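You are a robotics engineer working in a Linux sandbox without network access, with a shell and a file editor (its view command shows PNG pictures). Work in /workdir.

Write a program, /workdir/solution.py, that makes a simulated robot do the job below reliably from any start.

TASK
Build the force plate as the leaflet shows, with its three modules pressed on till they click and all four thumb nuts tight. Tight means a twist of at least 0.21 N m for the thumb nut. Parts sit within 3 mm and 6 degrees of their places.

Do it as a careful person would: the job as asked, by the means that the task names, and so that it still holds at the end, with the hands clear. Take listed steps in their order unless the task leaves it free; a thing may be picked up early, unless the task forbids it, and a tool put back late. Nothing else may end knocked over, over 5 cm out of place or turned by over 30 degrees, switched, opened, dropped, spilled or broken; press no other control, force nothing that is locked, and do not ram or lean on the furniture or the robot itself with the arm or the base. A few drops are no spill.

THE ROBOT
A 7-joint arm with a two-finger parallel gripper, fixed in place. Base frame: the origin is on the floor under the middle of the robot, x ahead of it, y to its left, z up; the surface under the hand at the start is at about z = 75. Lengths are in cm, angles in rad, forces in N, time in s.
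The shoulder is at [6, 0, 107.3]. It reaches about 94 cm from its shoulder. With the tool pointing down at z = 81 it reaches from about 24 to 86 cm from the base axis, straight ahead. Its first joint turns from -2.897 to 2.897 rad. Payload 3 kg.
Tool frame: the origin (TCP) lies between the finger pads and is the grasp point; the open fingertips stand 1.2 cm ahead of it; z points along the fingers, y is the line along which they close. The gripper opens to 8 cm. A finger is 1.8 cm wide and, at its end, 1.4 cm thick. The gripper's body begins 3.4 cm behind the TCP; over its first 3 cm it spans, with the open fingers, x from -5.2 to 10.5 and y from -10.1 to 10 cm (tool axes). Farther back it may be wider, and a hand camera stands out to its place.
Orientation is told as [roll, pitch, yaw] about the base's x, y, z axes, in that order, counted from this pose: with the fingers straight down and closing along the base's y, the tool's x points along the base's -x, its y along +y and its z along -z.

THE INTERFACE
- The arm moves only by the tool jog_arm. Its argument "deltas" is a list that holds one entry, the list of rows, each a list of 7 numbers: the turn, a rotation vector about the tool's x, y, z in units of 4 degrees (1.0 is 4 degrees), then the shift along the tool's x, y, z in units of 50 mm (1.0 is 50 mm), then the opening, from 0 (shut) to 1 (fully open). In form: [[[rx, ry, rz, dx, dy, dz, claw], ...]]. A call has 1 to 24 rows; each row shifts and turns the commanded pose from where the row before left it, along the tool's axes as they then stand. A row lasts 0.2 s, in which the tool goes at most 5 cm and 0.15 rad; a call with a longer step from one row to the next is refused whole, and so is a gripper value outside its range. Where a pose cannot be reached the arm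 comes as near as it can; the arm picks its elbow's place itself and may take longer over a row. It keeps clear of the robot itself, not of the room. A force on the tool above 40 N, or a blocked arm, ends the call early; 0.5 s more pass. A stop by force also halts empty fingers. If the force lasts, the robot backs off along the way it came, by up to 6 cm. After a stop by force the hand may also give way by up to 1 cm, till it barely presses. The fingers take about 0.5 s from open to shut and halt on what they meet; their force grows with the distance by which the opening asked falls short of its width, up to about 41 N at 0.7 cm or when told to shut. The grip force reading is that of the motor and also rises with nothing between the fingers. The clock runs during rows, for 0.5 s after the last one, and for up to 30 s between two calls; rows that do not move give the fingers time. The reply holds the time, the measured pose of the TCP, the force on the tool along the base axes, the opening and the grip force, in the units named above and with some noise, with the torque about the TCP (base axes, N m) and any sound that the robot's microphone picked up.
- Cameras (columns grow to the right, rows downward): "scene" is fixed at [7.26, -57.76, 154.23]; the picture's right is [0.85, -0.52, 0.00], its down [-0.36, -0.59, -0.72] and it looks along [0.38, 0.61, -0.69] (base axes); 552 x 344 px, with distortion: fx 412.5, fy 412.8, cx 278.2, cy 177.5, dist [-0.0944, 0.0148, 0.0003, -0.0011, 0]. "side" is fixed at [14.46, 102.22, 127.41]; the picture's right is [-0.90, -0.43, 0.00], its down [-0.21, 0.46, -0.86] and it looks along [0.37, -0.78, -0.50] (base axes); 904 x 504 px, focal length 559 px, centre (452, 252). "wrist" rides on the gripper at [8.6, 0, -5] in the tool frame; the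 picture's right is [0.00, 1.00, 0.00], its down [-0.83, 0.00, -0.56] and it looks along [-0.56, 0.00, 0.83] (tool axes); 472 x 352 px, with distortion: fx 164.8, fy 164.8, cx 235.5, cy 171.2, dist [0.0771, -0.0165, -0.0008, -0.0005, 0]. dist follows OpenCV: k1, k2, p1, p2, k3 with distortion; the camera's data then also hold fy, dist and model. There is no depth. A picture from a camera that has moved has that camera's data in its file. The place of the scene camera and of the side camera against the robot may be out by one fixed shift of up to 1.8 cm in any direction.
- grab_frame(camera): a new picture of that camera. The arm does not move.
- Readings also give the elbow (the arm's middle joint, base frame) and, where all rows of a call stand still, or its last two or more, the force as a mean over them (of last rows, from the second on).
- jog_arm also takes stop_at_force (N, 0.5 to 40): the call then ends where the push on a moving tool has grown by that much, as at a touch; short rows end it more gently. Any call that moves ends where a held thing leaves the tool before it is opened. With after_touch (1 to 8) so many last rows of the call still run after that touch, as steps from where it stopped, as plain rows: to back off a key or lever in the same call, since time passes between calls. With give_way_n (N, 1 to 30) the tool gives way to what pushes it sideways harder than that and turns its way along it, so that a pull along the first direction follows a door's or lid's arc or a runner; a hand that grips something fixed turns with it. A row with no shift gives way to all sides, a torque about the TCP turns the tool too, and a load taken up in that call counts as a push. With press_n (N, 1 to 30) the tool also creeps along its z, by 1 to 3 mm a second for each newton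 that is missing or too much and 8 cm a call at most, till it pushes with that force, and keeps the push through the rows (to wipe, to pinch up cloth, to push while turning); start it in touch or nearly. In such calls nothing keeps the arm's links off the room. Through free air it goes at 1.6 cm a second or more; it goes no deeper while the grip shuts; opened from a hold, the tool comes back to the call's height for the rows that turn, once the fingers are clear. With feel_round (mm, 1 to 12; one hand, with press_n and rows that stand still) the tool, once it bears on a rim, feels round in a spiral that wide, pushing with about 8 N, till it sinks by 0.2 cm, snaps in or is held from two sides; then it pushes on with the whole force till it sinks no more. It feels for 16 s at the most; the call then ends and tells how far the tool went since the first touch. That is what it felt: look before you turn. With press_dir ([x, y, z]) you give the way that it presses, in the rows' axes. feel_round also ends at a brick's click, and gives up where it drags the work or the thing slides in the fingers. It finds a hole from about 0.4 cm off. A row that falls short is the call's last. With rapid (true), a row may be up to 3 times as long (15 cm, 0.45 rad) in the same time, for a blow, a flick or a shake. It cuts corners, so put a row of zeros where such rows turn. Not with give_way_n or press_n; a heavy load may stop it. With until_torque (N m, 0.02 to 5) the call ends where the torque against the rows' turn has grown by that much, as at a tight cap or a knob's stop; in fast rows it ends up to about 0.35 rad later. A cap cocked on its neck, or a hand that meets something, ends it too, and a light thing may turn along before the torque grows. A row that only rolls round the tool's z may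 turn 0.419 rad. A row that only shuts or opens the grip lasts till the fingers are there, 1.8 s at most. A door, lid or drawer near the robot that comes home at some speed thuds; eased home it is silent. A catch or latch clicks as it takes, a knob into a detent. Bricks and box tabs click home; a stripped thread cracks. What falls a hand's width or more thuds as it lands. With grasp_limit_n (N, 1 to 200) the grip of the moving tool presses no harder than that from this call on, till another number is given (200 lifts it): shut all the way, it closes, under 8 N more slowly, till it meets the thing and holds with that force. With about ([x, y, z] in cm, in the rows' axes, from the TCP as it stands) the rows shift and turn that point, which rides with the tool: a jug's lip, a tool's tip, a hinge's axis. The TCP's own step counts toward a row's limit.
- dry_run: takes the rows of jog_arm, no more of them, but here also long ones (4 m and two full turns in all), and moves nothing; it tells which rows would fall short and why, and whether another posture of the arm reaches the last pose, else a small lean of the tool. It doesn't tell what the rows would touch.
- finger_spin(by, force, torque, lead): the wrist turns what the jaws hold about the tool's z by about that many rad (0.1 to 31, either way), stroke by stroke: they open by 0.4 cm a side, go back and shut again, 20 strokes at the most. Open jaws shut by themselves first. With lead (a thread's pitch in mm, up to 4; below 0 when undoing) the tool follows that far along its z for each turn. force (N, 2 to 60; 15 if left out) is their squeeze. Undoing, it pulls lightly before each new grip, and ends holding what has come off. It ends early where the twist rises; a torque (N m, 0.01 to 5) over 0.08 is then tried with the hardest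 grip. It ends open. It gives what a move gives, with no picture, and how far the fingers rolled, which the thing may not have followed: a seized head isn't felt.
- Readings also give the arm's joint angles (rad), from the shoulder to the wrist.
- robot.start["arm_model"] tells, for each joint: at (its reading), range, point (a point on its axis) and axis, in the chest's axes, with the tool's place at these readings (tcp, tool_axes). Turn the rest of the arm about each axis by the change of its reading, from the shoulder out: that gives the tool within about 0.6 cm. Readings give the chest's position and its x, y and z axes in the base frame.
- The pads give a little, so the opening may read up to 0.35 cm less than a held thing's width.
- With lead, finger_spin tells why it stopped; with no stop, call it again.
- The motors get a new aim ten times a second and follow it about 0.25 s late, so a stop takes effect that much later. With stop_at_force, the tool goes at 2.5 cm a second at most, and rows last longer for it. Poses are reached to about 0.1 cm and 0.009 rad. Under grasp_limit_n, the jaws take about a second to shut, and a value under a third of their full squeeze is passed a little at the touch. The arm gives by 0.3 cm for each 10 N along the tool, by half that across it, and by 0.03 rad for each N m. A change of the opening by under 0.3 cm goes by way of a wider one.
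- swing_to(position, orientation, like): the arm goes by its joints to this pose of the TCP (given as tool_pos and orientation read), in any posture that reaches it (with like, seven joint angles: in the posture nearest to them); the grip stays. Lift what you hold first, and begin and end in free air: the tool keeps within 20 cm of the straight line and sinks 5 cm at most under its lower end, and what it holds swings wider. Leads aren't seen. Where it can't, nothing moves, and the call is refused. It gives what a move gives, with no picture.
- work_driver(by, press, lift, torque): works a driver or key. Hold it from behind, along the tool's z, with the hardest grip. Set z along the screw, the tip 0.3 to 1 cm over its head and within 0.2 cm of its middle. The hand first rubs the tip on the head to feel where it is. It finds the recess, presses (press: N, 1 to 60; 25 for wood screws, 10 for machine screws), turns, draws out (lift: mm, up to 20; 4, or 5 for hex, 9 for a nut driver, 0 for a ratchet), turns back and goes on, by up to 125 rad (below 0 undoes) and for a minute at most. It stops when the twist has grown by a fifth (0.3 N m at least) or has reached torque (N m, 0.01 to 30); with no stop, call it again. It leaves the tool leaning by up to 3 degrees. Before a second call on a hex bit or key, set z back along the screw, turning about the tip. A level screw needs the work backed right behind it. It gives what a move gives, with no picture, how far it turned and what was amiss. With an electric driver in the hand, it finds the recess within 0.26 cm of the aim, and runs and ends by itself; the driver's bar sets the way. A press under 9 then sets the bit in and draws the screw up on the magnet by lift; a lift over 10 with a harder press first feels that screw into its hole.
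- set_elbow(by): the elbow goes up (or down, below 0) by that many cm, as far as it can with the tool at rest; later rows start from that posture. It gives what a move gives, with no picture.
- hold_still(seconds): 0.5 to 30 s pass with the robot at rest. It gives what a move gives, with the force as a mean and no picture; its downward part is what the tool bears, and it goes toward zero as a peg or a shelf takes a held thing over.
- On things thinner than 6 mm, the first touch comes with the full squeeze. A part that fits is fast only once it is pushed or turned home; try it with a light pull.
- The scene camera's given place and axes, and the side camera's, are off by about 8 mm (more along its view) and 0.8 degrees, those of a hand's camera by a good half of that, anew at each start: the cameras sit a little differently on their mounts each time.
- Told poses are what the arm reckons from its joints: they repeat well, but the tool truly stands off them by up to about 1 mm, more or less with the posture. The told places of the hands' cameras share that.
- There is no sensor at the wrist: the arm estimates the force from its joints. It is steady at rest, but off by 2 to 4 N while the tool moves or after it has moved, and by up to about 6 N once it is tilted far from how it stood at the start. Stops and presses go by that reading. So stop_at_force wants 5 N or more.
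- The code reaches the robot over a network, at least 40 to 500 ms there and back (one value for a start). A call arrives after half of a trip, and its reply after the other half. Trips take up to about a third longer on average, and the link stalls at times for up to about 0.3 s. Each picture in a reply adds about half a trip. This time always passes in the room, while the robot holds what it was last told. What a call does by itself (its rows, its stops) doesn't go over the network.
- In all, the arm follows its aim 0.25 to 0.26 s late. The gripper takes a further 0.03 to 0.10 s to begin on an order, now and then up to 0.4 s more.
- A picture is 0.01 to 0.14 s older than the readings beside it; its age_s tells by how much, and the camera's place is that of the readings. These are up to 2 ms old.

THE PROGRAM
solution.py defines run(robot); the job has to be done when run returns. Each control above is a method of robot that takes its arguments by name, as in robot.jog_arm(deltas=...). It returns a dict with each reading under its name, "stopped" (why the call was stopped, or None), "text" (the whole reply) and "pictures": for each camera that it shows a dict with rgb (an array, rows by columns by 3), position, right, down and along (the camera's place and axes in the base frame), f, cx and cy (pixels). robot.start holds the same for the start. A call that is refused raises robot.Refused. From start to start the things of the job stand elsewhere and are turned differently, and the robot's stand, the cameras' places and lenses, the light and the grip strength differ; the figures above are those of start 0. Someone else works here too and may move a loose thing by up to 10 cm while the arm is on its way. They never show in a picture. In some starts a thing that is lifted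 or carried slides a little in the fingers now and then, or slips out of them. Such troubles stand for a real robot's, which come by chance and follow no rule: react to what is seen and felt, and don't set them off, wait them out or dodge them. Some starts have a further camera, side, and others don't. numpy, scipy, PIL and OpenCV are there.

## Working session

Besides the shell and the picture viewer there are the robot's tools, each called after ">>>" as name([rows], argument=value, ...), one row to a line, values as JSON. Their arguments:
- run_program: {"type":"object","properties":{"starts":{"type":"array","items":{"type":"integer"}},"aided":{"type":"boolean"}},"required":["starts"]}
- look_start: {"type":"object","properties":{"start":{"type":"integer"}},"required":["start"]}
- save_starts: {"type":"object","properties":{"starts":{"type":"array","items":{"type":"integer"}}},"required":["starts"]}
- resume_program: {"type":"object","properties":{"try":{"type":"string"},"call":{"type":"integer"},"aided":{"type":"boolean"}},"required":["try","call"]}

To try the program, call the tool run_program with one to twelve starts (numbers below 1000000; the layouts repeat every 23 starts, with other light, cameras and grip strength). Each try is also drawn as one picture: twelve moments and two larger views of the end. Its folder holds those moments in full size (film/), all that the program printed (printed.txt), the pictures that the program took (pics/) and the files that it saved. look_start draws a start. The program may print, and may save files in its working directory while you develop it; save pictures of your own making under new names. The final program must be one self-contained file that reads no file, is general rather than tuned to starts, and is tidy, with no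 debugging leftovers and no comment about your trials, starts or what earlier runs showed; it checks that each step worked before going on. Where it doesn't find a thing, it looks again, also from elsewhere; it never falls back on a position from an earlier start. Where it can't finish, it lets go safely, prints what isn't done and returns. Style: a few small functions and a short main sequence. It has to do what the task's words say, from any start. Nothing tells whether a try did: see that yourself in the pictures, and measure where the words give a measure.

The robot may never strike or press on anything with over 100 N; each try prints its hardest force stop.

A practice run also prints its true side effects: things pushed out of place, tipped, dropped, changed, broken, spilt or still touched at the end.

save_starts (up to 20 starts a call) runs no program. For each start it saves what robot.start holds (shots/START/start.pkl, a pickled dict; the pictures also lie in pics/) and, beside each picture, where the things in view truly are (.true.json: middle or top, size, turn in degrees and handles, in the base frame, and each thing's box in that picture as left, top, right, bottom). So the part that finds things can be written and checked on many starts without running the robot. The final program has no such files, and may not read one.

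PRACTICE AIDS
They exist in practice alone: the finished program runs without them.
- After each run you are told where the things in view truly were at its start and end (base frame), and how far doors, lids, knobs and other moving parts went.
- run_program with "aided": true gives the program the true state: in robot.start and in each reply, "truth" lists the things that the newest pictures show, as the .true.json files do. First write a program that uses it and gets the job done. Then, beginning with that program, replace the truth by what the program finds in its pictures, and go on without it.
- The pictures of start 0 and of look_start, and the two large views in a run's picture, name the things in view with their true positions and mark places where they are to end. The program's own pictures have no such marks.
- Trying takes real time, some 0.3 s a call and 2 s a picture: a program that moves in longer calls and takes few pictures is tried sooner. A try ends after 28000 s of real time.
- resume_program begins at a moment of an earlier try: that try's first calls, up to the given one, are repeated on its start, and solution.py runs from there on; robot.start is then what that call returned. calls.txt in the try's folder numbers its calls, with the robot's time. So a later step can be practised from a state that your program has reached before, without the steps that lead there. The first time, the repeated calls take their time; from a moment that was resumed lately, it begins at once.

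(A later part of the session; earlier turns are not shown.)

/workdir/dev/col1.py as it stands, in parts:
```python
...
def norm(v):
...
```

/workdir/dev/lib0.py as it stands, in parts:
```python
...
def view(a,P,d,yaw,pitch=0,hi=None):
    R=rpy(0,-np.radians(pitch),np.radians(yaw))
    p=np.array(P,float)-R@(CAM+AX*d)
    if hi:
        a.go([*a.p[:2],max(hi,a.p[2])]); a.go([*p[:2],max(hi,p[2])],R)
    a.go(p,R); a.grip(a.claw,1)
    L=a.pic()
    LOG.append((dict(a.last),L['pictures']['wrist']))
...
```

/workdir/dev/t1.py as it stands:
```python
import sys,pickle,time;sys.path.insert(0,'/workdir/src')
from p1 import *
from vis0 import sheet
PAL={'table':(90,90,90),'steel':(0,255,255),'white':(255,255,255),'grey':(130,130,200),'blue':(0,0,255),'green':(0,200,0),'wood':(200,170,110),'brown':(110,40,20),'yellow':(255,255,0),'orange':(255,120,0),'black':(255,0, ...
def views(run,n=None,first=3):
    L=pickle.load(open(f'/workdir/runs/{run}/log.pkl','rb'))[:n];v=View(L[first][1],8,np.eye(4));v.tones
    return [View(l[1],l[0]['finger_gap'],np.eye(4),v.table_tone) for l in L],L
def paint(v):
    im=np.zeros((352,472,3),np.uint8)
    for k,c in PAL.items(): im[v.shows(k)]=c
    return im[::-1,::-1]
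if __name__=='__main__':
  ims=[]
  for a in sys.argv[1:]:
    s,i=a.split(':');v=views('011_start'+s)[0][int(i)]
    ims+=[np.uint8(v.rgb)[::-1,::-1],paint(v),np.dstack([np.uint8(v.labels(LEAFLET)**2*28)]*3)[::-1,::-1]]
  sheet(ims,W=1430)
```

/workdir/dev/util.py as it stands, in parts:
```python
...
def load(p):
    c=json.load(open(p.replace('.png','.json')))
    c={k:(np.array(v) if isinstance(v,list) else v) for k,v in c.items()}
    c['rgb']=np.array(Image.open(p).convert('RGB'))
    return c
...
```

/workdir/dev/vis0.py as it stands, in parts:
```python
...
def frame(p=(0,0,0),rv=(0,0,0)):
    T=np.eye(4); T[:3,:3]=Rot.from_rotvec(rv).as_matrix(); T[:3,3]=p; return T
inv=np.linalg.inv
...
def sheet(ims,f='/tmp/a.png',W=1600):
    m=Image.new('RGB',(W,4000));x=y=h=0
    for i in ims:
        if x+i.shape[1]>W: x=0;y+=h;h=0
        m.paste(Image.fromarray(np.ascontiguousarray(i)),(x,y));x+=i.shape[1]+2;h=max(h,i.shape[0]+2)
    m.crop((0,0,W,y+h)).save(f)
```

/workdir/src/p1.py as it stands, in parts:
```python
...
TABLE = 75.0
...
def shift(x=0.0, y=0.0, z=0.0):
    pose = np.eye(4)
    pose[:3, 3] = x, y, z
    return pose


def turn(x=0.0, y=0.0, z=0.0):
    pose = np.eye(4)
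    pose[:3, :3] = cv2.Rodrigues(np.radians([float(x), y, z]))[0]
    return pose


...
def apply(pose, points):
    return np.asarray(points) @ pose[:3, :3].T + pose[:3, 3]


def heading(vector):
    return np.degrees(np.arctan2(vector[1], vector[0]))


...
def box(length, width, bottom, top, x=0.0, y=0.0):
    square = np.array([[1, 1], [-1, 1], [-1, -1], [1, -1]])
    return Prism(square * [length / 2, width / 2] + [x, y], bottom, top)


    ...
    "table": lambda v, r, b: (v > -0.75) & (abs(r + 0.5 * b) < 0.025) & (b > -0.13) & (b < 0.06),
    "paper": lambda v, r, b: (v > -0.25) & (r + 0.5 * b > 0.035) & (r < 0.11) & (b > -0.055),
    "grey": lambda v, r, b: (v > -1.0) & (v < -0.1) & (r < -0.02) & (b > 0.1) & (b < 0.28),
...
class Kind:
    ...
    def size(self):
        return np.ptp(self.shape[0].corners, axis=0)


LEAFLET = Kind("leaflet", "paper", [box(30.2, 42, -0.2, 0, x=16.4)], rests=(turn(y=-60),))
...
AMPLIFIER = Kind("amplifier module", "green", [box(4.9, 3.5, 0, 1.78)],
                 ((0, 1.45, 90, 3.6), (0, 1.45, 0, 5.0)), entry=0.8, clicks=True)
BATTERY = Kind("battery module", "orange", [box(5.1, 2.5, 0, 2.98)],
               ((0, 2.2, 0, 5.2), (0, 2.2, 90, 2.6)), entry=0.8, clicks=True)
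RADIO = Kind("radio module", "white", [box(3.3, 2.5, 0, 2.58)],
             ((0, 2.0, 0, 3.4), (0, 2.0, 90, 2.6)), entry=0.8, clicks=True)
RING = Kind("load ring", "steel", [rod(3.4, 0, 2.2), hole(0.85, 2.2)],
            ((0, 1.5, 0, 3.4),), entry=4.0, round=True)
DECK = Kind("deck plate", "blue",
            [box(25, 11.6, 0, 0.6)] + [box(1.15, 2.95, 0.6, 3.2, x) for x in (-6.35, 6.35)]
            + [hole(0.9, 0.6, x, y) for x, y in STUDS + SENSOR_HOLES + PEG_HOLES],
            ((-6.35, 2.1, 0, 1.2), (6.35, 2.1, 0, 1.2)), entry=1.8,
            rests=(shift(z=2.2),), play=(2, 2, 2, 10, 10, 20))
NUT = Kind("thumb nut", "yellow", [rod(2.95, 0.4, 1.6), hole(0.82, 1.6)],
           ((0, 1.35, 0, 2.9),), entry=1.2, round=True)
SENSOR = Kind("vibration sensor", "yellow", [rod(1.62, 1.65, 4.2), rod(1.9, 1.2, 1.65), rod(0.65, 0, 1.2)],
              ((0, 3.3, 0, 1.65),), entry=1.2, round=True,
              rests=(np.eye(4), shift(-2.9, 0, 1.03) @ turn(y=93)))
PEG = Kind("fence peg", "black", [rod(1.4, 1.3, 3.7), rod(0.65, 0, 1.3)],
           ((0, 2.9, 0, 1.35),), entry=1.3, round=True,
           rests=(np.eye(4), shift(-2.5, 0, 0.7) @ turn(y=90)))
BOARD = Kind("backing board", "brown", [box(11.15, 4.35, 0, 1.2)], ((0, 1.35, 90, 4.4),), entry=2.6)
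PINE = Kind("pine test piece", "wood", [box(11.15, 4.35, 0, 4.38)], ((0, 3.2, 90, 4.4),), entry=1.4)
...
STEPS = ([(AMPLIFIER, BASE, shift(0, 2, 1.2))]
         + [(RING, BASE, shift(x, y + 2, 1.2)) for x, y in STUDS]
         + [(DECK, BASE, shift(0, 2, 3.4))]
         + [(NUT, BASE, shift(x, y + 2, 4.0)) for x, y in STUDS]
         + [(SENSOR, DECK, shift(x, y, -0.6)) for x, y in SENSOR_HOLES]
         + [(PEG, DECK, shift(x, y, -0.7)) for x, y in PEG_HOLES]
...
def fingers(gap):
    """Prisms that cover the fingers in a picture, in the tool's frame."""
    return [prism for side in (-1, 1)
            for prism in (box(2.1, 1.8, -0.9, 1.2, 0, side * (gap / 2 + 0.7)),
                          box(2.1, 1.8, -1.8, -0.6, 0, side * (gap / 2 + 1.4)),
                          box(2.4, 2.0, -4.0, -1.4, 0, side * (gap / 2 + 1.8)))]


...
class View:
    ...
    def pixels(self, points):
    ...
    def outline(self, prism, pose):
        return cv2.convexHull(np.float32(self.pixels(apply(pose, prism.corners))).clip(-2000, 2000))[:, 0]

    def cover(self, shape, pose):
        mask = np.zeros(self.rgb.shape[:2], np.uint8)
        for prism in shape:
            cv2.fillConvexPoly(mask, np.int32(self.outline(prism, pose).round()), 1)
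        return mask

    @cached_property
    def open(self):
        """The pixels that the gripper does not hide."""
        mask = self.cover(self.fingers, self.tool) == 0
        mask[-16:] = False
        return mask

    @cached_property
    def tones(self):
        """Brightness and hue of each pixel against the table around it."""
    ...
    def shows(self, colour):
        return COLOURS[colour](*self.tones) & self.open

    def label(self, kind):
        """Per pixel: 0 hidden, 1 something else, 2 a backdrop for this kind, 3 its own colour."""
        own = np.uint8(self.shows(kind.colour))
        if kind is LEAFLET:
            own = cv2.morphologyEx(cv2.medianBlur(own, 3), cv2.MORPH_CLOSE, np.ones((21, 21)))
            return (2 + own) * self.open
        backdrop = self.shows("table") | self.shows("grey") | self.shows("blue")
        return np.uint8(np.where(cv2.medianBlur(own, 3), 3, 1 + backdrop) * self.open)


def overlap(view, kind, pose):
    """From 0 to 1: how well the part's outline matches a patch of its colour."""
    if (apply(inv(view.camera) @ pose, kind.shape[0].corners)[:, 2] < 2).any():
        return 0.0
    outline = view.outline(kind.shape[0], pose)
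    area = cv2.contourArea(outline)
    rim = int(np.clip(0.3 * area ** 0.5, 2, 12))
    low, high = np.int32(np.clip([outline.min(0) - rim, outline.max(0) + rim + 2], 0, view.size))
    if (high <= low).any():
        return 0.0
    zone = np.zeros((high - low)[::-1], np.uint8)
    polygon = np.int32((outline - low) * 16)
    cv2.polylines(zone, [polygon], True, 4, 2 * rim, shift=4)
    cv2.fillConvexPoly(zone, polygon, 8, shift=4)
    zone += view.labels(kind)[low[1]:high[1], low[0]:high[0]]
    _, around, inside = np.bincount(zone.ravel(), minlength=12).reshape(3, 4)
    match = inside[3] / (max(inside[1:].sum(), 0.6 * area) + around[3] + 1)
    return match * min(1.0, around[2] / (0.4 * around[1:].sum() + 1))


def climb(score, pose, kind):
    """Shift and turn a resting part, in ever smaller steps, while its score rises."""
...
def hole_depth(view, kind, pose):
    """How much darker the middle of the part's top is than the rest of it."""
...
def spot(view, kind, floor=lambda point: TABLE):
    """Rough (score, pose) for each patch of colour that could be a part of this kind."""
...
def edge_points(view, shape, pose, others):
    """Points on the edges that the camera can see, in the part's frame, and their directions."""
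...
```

```bash
cd /workdir/dev; export OMP_NUM_THREADS=1; cat > t4.py <<'E'
from t1 import *
C=pickle.load(open('cal11.pkl','rb'))
KINDS=[AMPLIFIER,RING,DECK,NUT,SENSOR,PEG,BOARD,PINE,BATTERY,RADIO];N={k:sum(s[0] is k for s in STEPS) for k in KINDS}
def hints(V,k):
    out=[]
    F=[]
    for v in V:
        for sc,T in spot(v,k):
            if k in(RING,NUT,RADIO):
                h=np.clip(hole_depth(v,k,T)/.25,0,1);sc*=.4+.6*(h if k is not RADIO else 1-h)
            F.append((sc,T))
    for sc,T in sorted(F,key=lambda h:-h[0]):
        p=apply(T,k.middle)
        for o in out:
            if norm(o[1][:2]-p[:2])<1.5+k.size.max()/8: o[0]+=sc**2;o[3].append(sc);break
        else: out.append([sc**2,p,T,[sc]])
    for o in out:o[0]=sum(o[3][:2])/2
    return sorted(out,key=lambda o:-o[0])
if __name__=='__main__':
 for s in map(int,sys.argv[1:]):
    V,L=views(f'011_start{s}',6)
    for v in V:v.camera=v.told@C[s][0]
    t=time.time();F=sorted([h for v in V for h in spot(v,LEAFLET)],key=lambda h:-h[0])
    R=[climb(lambda T:sum(overlap(v,LEAFLET,T) for v in V),T,LEAFLET) for _,T in F[:4]];sc,T=max(R,key=lambda h:h[0])
    print('==',s,'leaf',np.round([r[0] for r in R],2),T[:2,3].round(1),round(heading(T[:,0]),1),round(time.time()-t,1))
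    TR={(q['name'],tuple(q['centre'])):q for l in L for q in l[2]}.values()
    for k in KINDS:
        H=[h for h in hints(V,k) if (abs(apply(inv(C[s][1]),h[1])[:2])>(13.5,9.5)).any()];tr=[q['centre'] for q in TR if q['name']==k.name]
        print(' ',k.name[-9:],' '.join(('| ' if i==N[k] else '')+'%.2f%s%s'%(h[0],'L'*int(h[2][2,2]<.5),'+' if any(norm(h[1][:2]-c[:2])<2 for c in tr) else '') for i,h in enumerate(H[:N[k]+2])),end=';')
    print(round(time.time()-t,1))
E
python t4.py 1 2 5 6 7 > /tmp/o1 & python t4.py 8 12 16 17 18 >/tmp/o2; wait; cat /tmp/o1 /tmp/o2
```

```text
== 1 leaf [1.79 1.8  2.12 1.54] [58.9 66.2] -25.0 0.7
  er module 0.89+;  load ring 0.91+ 0.89+ 0.87+ 0.81+ | 0.32 0.28;  eck plate 0.96+ | 0.35 0.32;  thumb nut 0.55 0.45 0.42 0.37 | 0.28 0.05;  on sensor 0.91L 0.83+ | 0.72L 0.69L;  fence peg 0.62L 0.59+ 0.59L 0.54L | 0.54L 0.51L;  ing board 0.82+ | 0.56 0.31;  est piece 0.93+ | 0.60 0.54;  ry module 0.82+ | 0.24 0.14;  io module 0.66 | 0.32 0.31;4.3
== 2 leaf [1.67 1.58 1.43 2.  ] [55.  64.2] -22.7 0.6
  er module 0.85+ | 0.26 0.23;  load ring 0.87+ 0.80+ 0.74+ 0.50 | 0.29 0.25;  eck plate 0.89+ | 0.39 0.25L;  thumb nut 0.74 0.70 0.62 0.28 | 0.25 0.12;  on sensor 0.93L 0.91L | 0.89+ 0.89+;  fence peg 0.76L+ 0.76L+ 0.75L+ 0.67L | 0.66L+ 0.63L;  ing board 0.69+ | 0.52 0.34;  est piece 0.94+ | 0.65 0.60;  ry module 0.80+ | 0.59 0.20;  io module 0.35 | 0.30 0.19;4.2
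== 5 leaf [1.54 1.61 1.89 1.82] [69.6 68.9] -25.5 0.7
  er module 0.89+ | 0.31;  load ring 0.90+ 0.89+ 0.78+ 0.29 | 0.27 0.26+;  eck plate 0.95+;  thumb nut 0.67 0.56 0.48 0.36 | 0.24 0.23;  on sensor 0.89L 0.89+ | 0.87L 0.76+;  fence peg 0.70L+ 0.65+ 0.63L 0.53 | 0.52L 0.50L;  ing board 0.85+ | 0.63 0.39;  est piece 0.56 | 0.54 0.46+;  ry module 0.81+ | 0.11;  io module 0.60 | 0.26 0.19;5.1
== 6 leaf [1.76 2.08 2.07 2.05] [54.  70.2] -20.5 0.8
  er module 0.93+ | 0.21;  load ring 0.87+ 0.83+ 0.78+ 0.68+ | 0.26 0.23;  eck plate 0.98+ | 0.15;  thumb nut 0.65 0.64 0.61 0.23 | 0.21 0.06;  on sensor 0.92L 0.78L | 0.77 0.75+;  fence peg 0.69L+ 0.67L 0.65L+ 0.56L | 0.54L 0.54+;  ing board 0.85+ | 0.58 0.54;  est piece 0.95+ | 0.65 0.60;  ry module 0.88+ | 0.21 0.13;  io module 0.50 | 0.42 0.19;4.6
== 7 leaf [1.48 1.7  1.73 1.89] [56.5 59.5] 128.2 0.8
  er module 0.92+;  load ring 0.87+ 0.86+ 0.86+ 0.72+ | 0.28 0.20;  eck plate 0.96 | 0.21;  thumb nut 0.65 0.55 0.31 0.31 | 0.26 0.25;  on sensor 0.89L 0.88L | 0.76 0.75+;  fence peg 0.63L+ 0.62L 0.62L+ 0.61L+ | 0.61L 0.55+;  ing board 0.76+ | 0.41 0.37;  est piece 0.90+ | 0.80 0.75;  ry module 0.75+ | 0.23 0.15;  io module 0.59 | 0.26 0.26;5.1
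== 8 leaf [2.26 2.35 1.49 1.73] [69.7 30.3] -38.3 0.8
  er module 0.95+ | 0.32 0.23;  load ring 0.92+ 0.87+ 0.86+ 0.85+ | 0.30 0.25;  eck plate 0.92+ | 0.47 0.36;  thumb nut 0.80 0.77 0.48 0.27 | 0.23 0.09;  on sensor 0.94+ 0.93+ | 0.78L 0.74L;  fence peg 0.74+ 0.73+ 0.73L+ 0.72+ | 0.64+ 0.47;  ing board 0.37 | 0.34 0.28;  est piece 0.92+ | 0.64 0.40;  ry module 0.85+ | 0.13;  io module 0.69 | 0.61 0.39;3.5
== 12 leaf [2.12 1.88 1.75 1.91] [86.9 16.8] -124.5 0.6
  er module 0.87+;  load ring 0.89+ 0.88+ 0.86+ 0.71+ | 0.33 0.31;  eck plate 0.96+;  thumb nut 0.74 0.74 0.58 0.52 | 0.42 0.36;  on sensor 0.93L 0.90+ | 0.90+ 0.84;  fence peg 0.73L+ 0.73L 0.71+ 0.70+ | 0.69L+ 0.68L+;  ing board 0.75+ | 0.45 0.33;  est piece 0.90+ | 0.69 0.64;  ry module 0.83+ | 0.16 0.11;  io module 0.65 | 0.46 0.19;3.8
== 16 leaf [2.05 1.88 1.55 2.15] [81.6 15.7] 77.5 0.7
  er module 0.93+;  load ring 0.91+ 0.87+ 0.84+ 0.82+ | 0.31 0.30;  eck plate 0.95+;  thumb nut 0.65 0.59 0.56 0.48 | 0.29 0.25;  on sensor 0.93L 0.87L | 0.87+ 0.87+;  fence peg 0.77L+ 0.72+ 0.72L+ 0.68+ | 0.50 0.44L;  ing board 0.42 | 0.40+ 0.31;  est piece 0.88+ | 0.65 0.36;  ry module 0.28 | 0.25 0.23+;  io module 0.71 | 0.27 0.24;4.1
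== 17 leaf [1.47 2.03 2.01 2.01] [56.4 64.7] 128.7 0.9
  er module 0.91+;  load ring 0.82+ 0.72+ 0.68+ 0.36+ | 0.24 0.23;  eck plate 0.97+ | 0.26 0.11;  thumb nut 0.60 0.53 0.43 0.31 | 0.26 0.14;  on sensor 0.80L+ 0.76 | 0.74L 0.68L;  fence peg 0.76+ 0.73L+ 0.67L 0.66L+ | 0.66+ 0.65L;  ing board 0.84+ | 0.52 0.38;  est piece 0.94+ | 0.62 0.62;  ry module 0.82+ | 0.34 0.30;  io module 0.44 | 0.24 0.10;5.0
== 18 leaf [2.32 2.33 2.26 2.32] [58.8 61.9] -24.0 0.9
  er module 0.89+ | 0.15 0.12;  load ring 0.85+ 0.82+ 0.57+ 0.44+ | 0.28 0.25;  eck plate 0.96+ | 0.38 0.25;  thumb nut 0.64 0.54 0.43 0.31 | 0.26 0.26;  on sensor 0.93L 0.85L | 0.82+ 0.79+;  fence peg 0.68L 0.66L+ 0.66+ 0.66L | 0.65L 0.63+;  ing board 0.76+ | 0.32 0.31;  est piece 0.95+ | 0.64 0.62;  ry module 0.78+ | 0.59 0.11;  io module 0.50 | 0.27 0.21;4.8
```

```bash
cd /workdir/src; export OMP_NUM_THREADS=1; python - <<'E'
s=open('p1.py').read()
s=s.replace('''"paper": lambda v, r, b: (v > -0.25) & (r + 0.5 * b > 0.035) & (r < 0.11) & (b > -0.055),''','''"paper": lambda v, r, b: (v > -0.25) & (r + 0.5 * b > 0.035) & (abs(r - 0.07) < 0.05) & (abs(b) < 0.07),''')
s=s.replace('''            own = cv2.morphologyEx(cv2.medianBlur(own, 3), cv2.MORPH_CLOSE, np.ones((21, 21)))
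            return (2 + own) * self.open
''','''            sheet = cv2.morphologyEx(cv2.medianBlur(own, 3), cv2.MORPH_CLOSE, np.ones((25, 25)))
            ink = cv2.morphologyEx(self.tones[0], cv2.MORPH_BLACKHAT, np.ones((9, 9))) * sheet > 0.15
            return (2 + (sheet & cv2.dilate(np.uint8(ink), np.ones((25, 25))))) * self.open
''')
s=s.replace('''    polygon = np.int32((outline - low) * 16)
''','''    spokes = outline - (outline.min(0) + outline.max(0)) / 2
    polygon = np.int32((outline - 0.5 * spokes / norm(spokes, axis=1, keepdims=True) - low) * 16)
''')
s+='''

def find_leaflet(views, near):
    """(score, pose) of the leaflet, which leans back from the robot somewhere on the table."""
    def score(pose):
        return sum(overlap(view, LEAFLET, pose) for view in views)

    trials = [turn(z=heading(near) + side) @ shift(distance, 0, TABLE) @ turn(z=yaw) @ LEAFLET.rests[0]
              for side, distance, yaw in product(range(-48, 49, 8), range(55, 110, 8), (-25, 0, 25))]
    trials.sort(key=score, reverse=True)
    return max((climb(score, trial, LEAFLET) for trial in trials[:6]), key=lambda item: item[0])
'''
open('p1.py','w').write(s)
E
cd ../dev; cat > t5.py <<'E'
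from t4 import *
ims=[]
for s in (1,2,5,6,7,8,12,16,17,18):
    V,L=views(f'011_start{s}',14)
    for v in V:v.camera=v.told@C[s][0]
    t=time.time();sc,T=find_leaflet(V[:6],C[s][1][:3,3])
    print(s,round(sc,2),T[:2,3].round(1),round(heading(T[:,0]),1),round(time.time()-t,1))
    for v in V[3],V[11]:
        im=np.uint8(v.rgb);im[v.labels(LEAFLET)==3]//=np.uint8([1,1,2]);P=edge_points(v,LEAFLET.shape,T,())[0]
        for u in v.pixels(apply(T,P)).round().astype(int): im[u[1],u[0]]=(255,0,0)
        ims.append(im[::-1,::-1][:150])
sheet(ims,W=1430)
E
python t5.py
```

```text
1 2.06 [69.3 57.3] 114.7 1.1
2 2.07 [67.3 54. ] 116.4 1.1
5 1.87 [66.8 69.7] -29.3 1.2
6 1.97 [62.9 53.2] 41.7 1.0
7 2.05 [49.  70.5] -14.3 1.1
8 2.19 [69.5 29.7] -38.5 1.1
12 2.17 [80.9 20.6] 0.7 1.1
16 2.07 [82.2 15.9] 79.2 1.1
17 1.95 [53.2 56.1] 45.4 1.3
18 1.9 [63.9 46.9] 104.4 1.1
```

View /tmp/a.png

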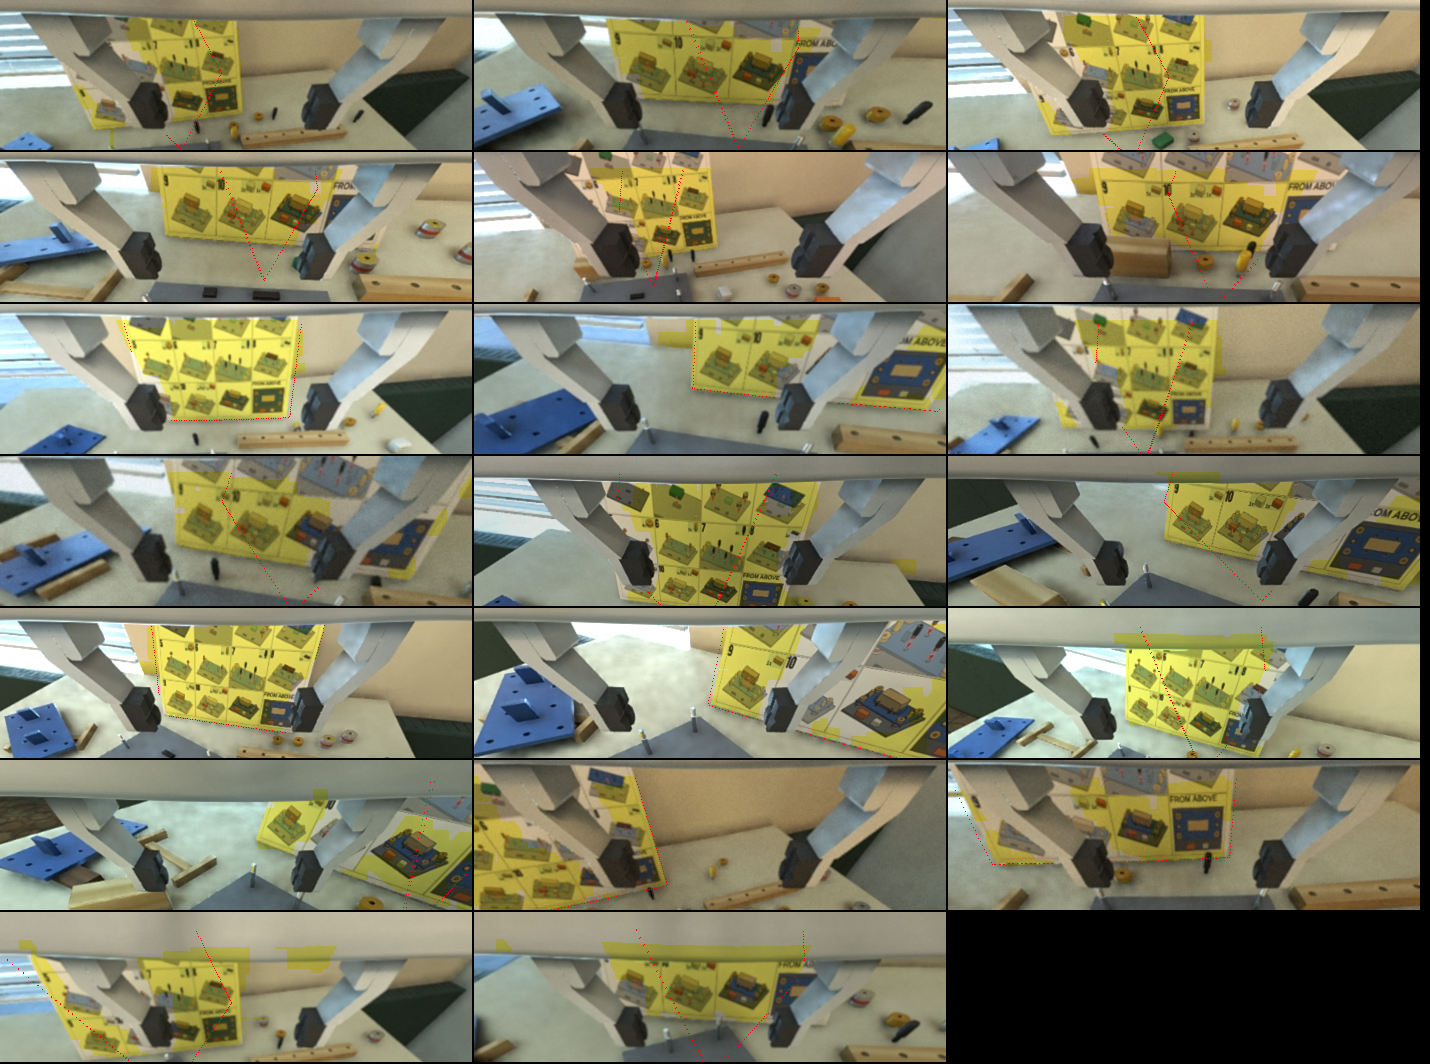

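```bash
cd /workdir/src; export OMP_NUM_THREADS=1; python - <<'E'
s=open('p1.py').read()
a=s.index("        if kind is LEAFLET:");b=s.index("        backdrop =")
s=s[:a]+s[b:]
s=s[:s.index("def find_leaflet")]+'''def find_leaflet(views, near):
    """(score, pose) of the leaflet, which leans back from the robot somewhere on the table."""
    def votes(view):
        paper = cv2.medianBlur(np.uint8(view.shows("paper")), 3)
        sheet = cv2.morphologyEx(paper, cv2.MORPH_CLOSE, np.ones((25, 25)))
        ink = cv2.morphologyEx(view.tones[0], cv2.MORPH_BLACKHAT, np.ones((9, 9))) * sheet > 0.15
        printed = sheet & cv2.dilate(np.uint8(ink), np.ones((17, 17)))
        return (1.5 * printed - 0.5 - 0.5 * view.shows("table")) * view.open

    def score(pose):
        return sum(vote[view.cover(LEAFLET.shape, pose)].sum() for view, vote in voters)

    voters = [(view, votes(view)) for view in views]
    trials = [turn(z=heading(near) + side) @ shift(distance, 0, TABLE) @ turn(z=yaw) @ LEAFLET.rests[0]
              for side, distance, yaw in product(range(-48, 49, 8), range(55, 110, 8), (-25, 0, 25))]
    trials.sort(key=score, reverse=True)
    return max((climb(score, trial, LEAFLET) for trial in trials[:6]), key=lambda item: item[0])
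'''
s=s.replace('''        return mask

    @cached_property
    def open''','''        return mask > 0

    @cached_property
    def open''')
s=s.replace('''        mask = self.cover(self.fingers, self.tool) == 0
        mask[-16:] = False
        return mask
''','''        return ~self.cover(self.fingers, self.tool)
''')
s=s.replace('''    """Prisms that cover the fingers in a picture, in the tool's frame."""
    return [prism for side in (-1, 1)''','''    """Prisms that cover the gripper in a picture, in the tool's frame."""
    return [box(4.2, 20.2, -5, -3.3)] + [prism for side in (-1, 1)''')
open('p1.py','w').write(s)
E
cd ../dev; sed -i 's/im\[v.labels(LEAFLET)==3\]/im[~v.open]/' t5.py; python t5.py
```

```text
1 30060.0 [56.3 58.4] 48.4 0.9
2 33792.0 [55.6 53.2] 44.2 1.0
5 29600.0 [67.  60.1] 46.2 0.8
6 34111.5 [62.5 53.9] 41.2 0.8
7 31683.0 [50.1 60.8] 43.2 1.0
8 55649.5 [67.  15.3] 2.2 1.1
12 37863.5 [81.3 20.5] -0.1 1.1
16 35639.5 [71.5 30.4] 0.7 1.1
17 35818.0 [53.6 56.3] 46.6 1.0
18 31340.0 [53.  52.8] 42.4 1.1
```

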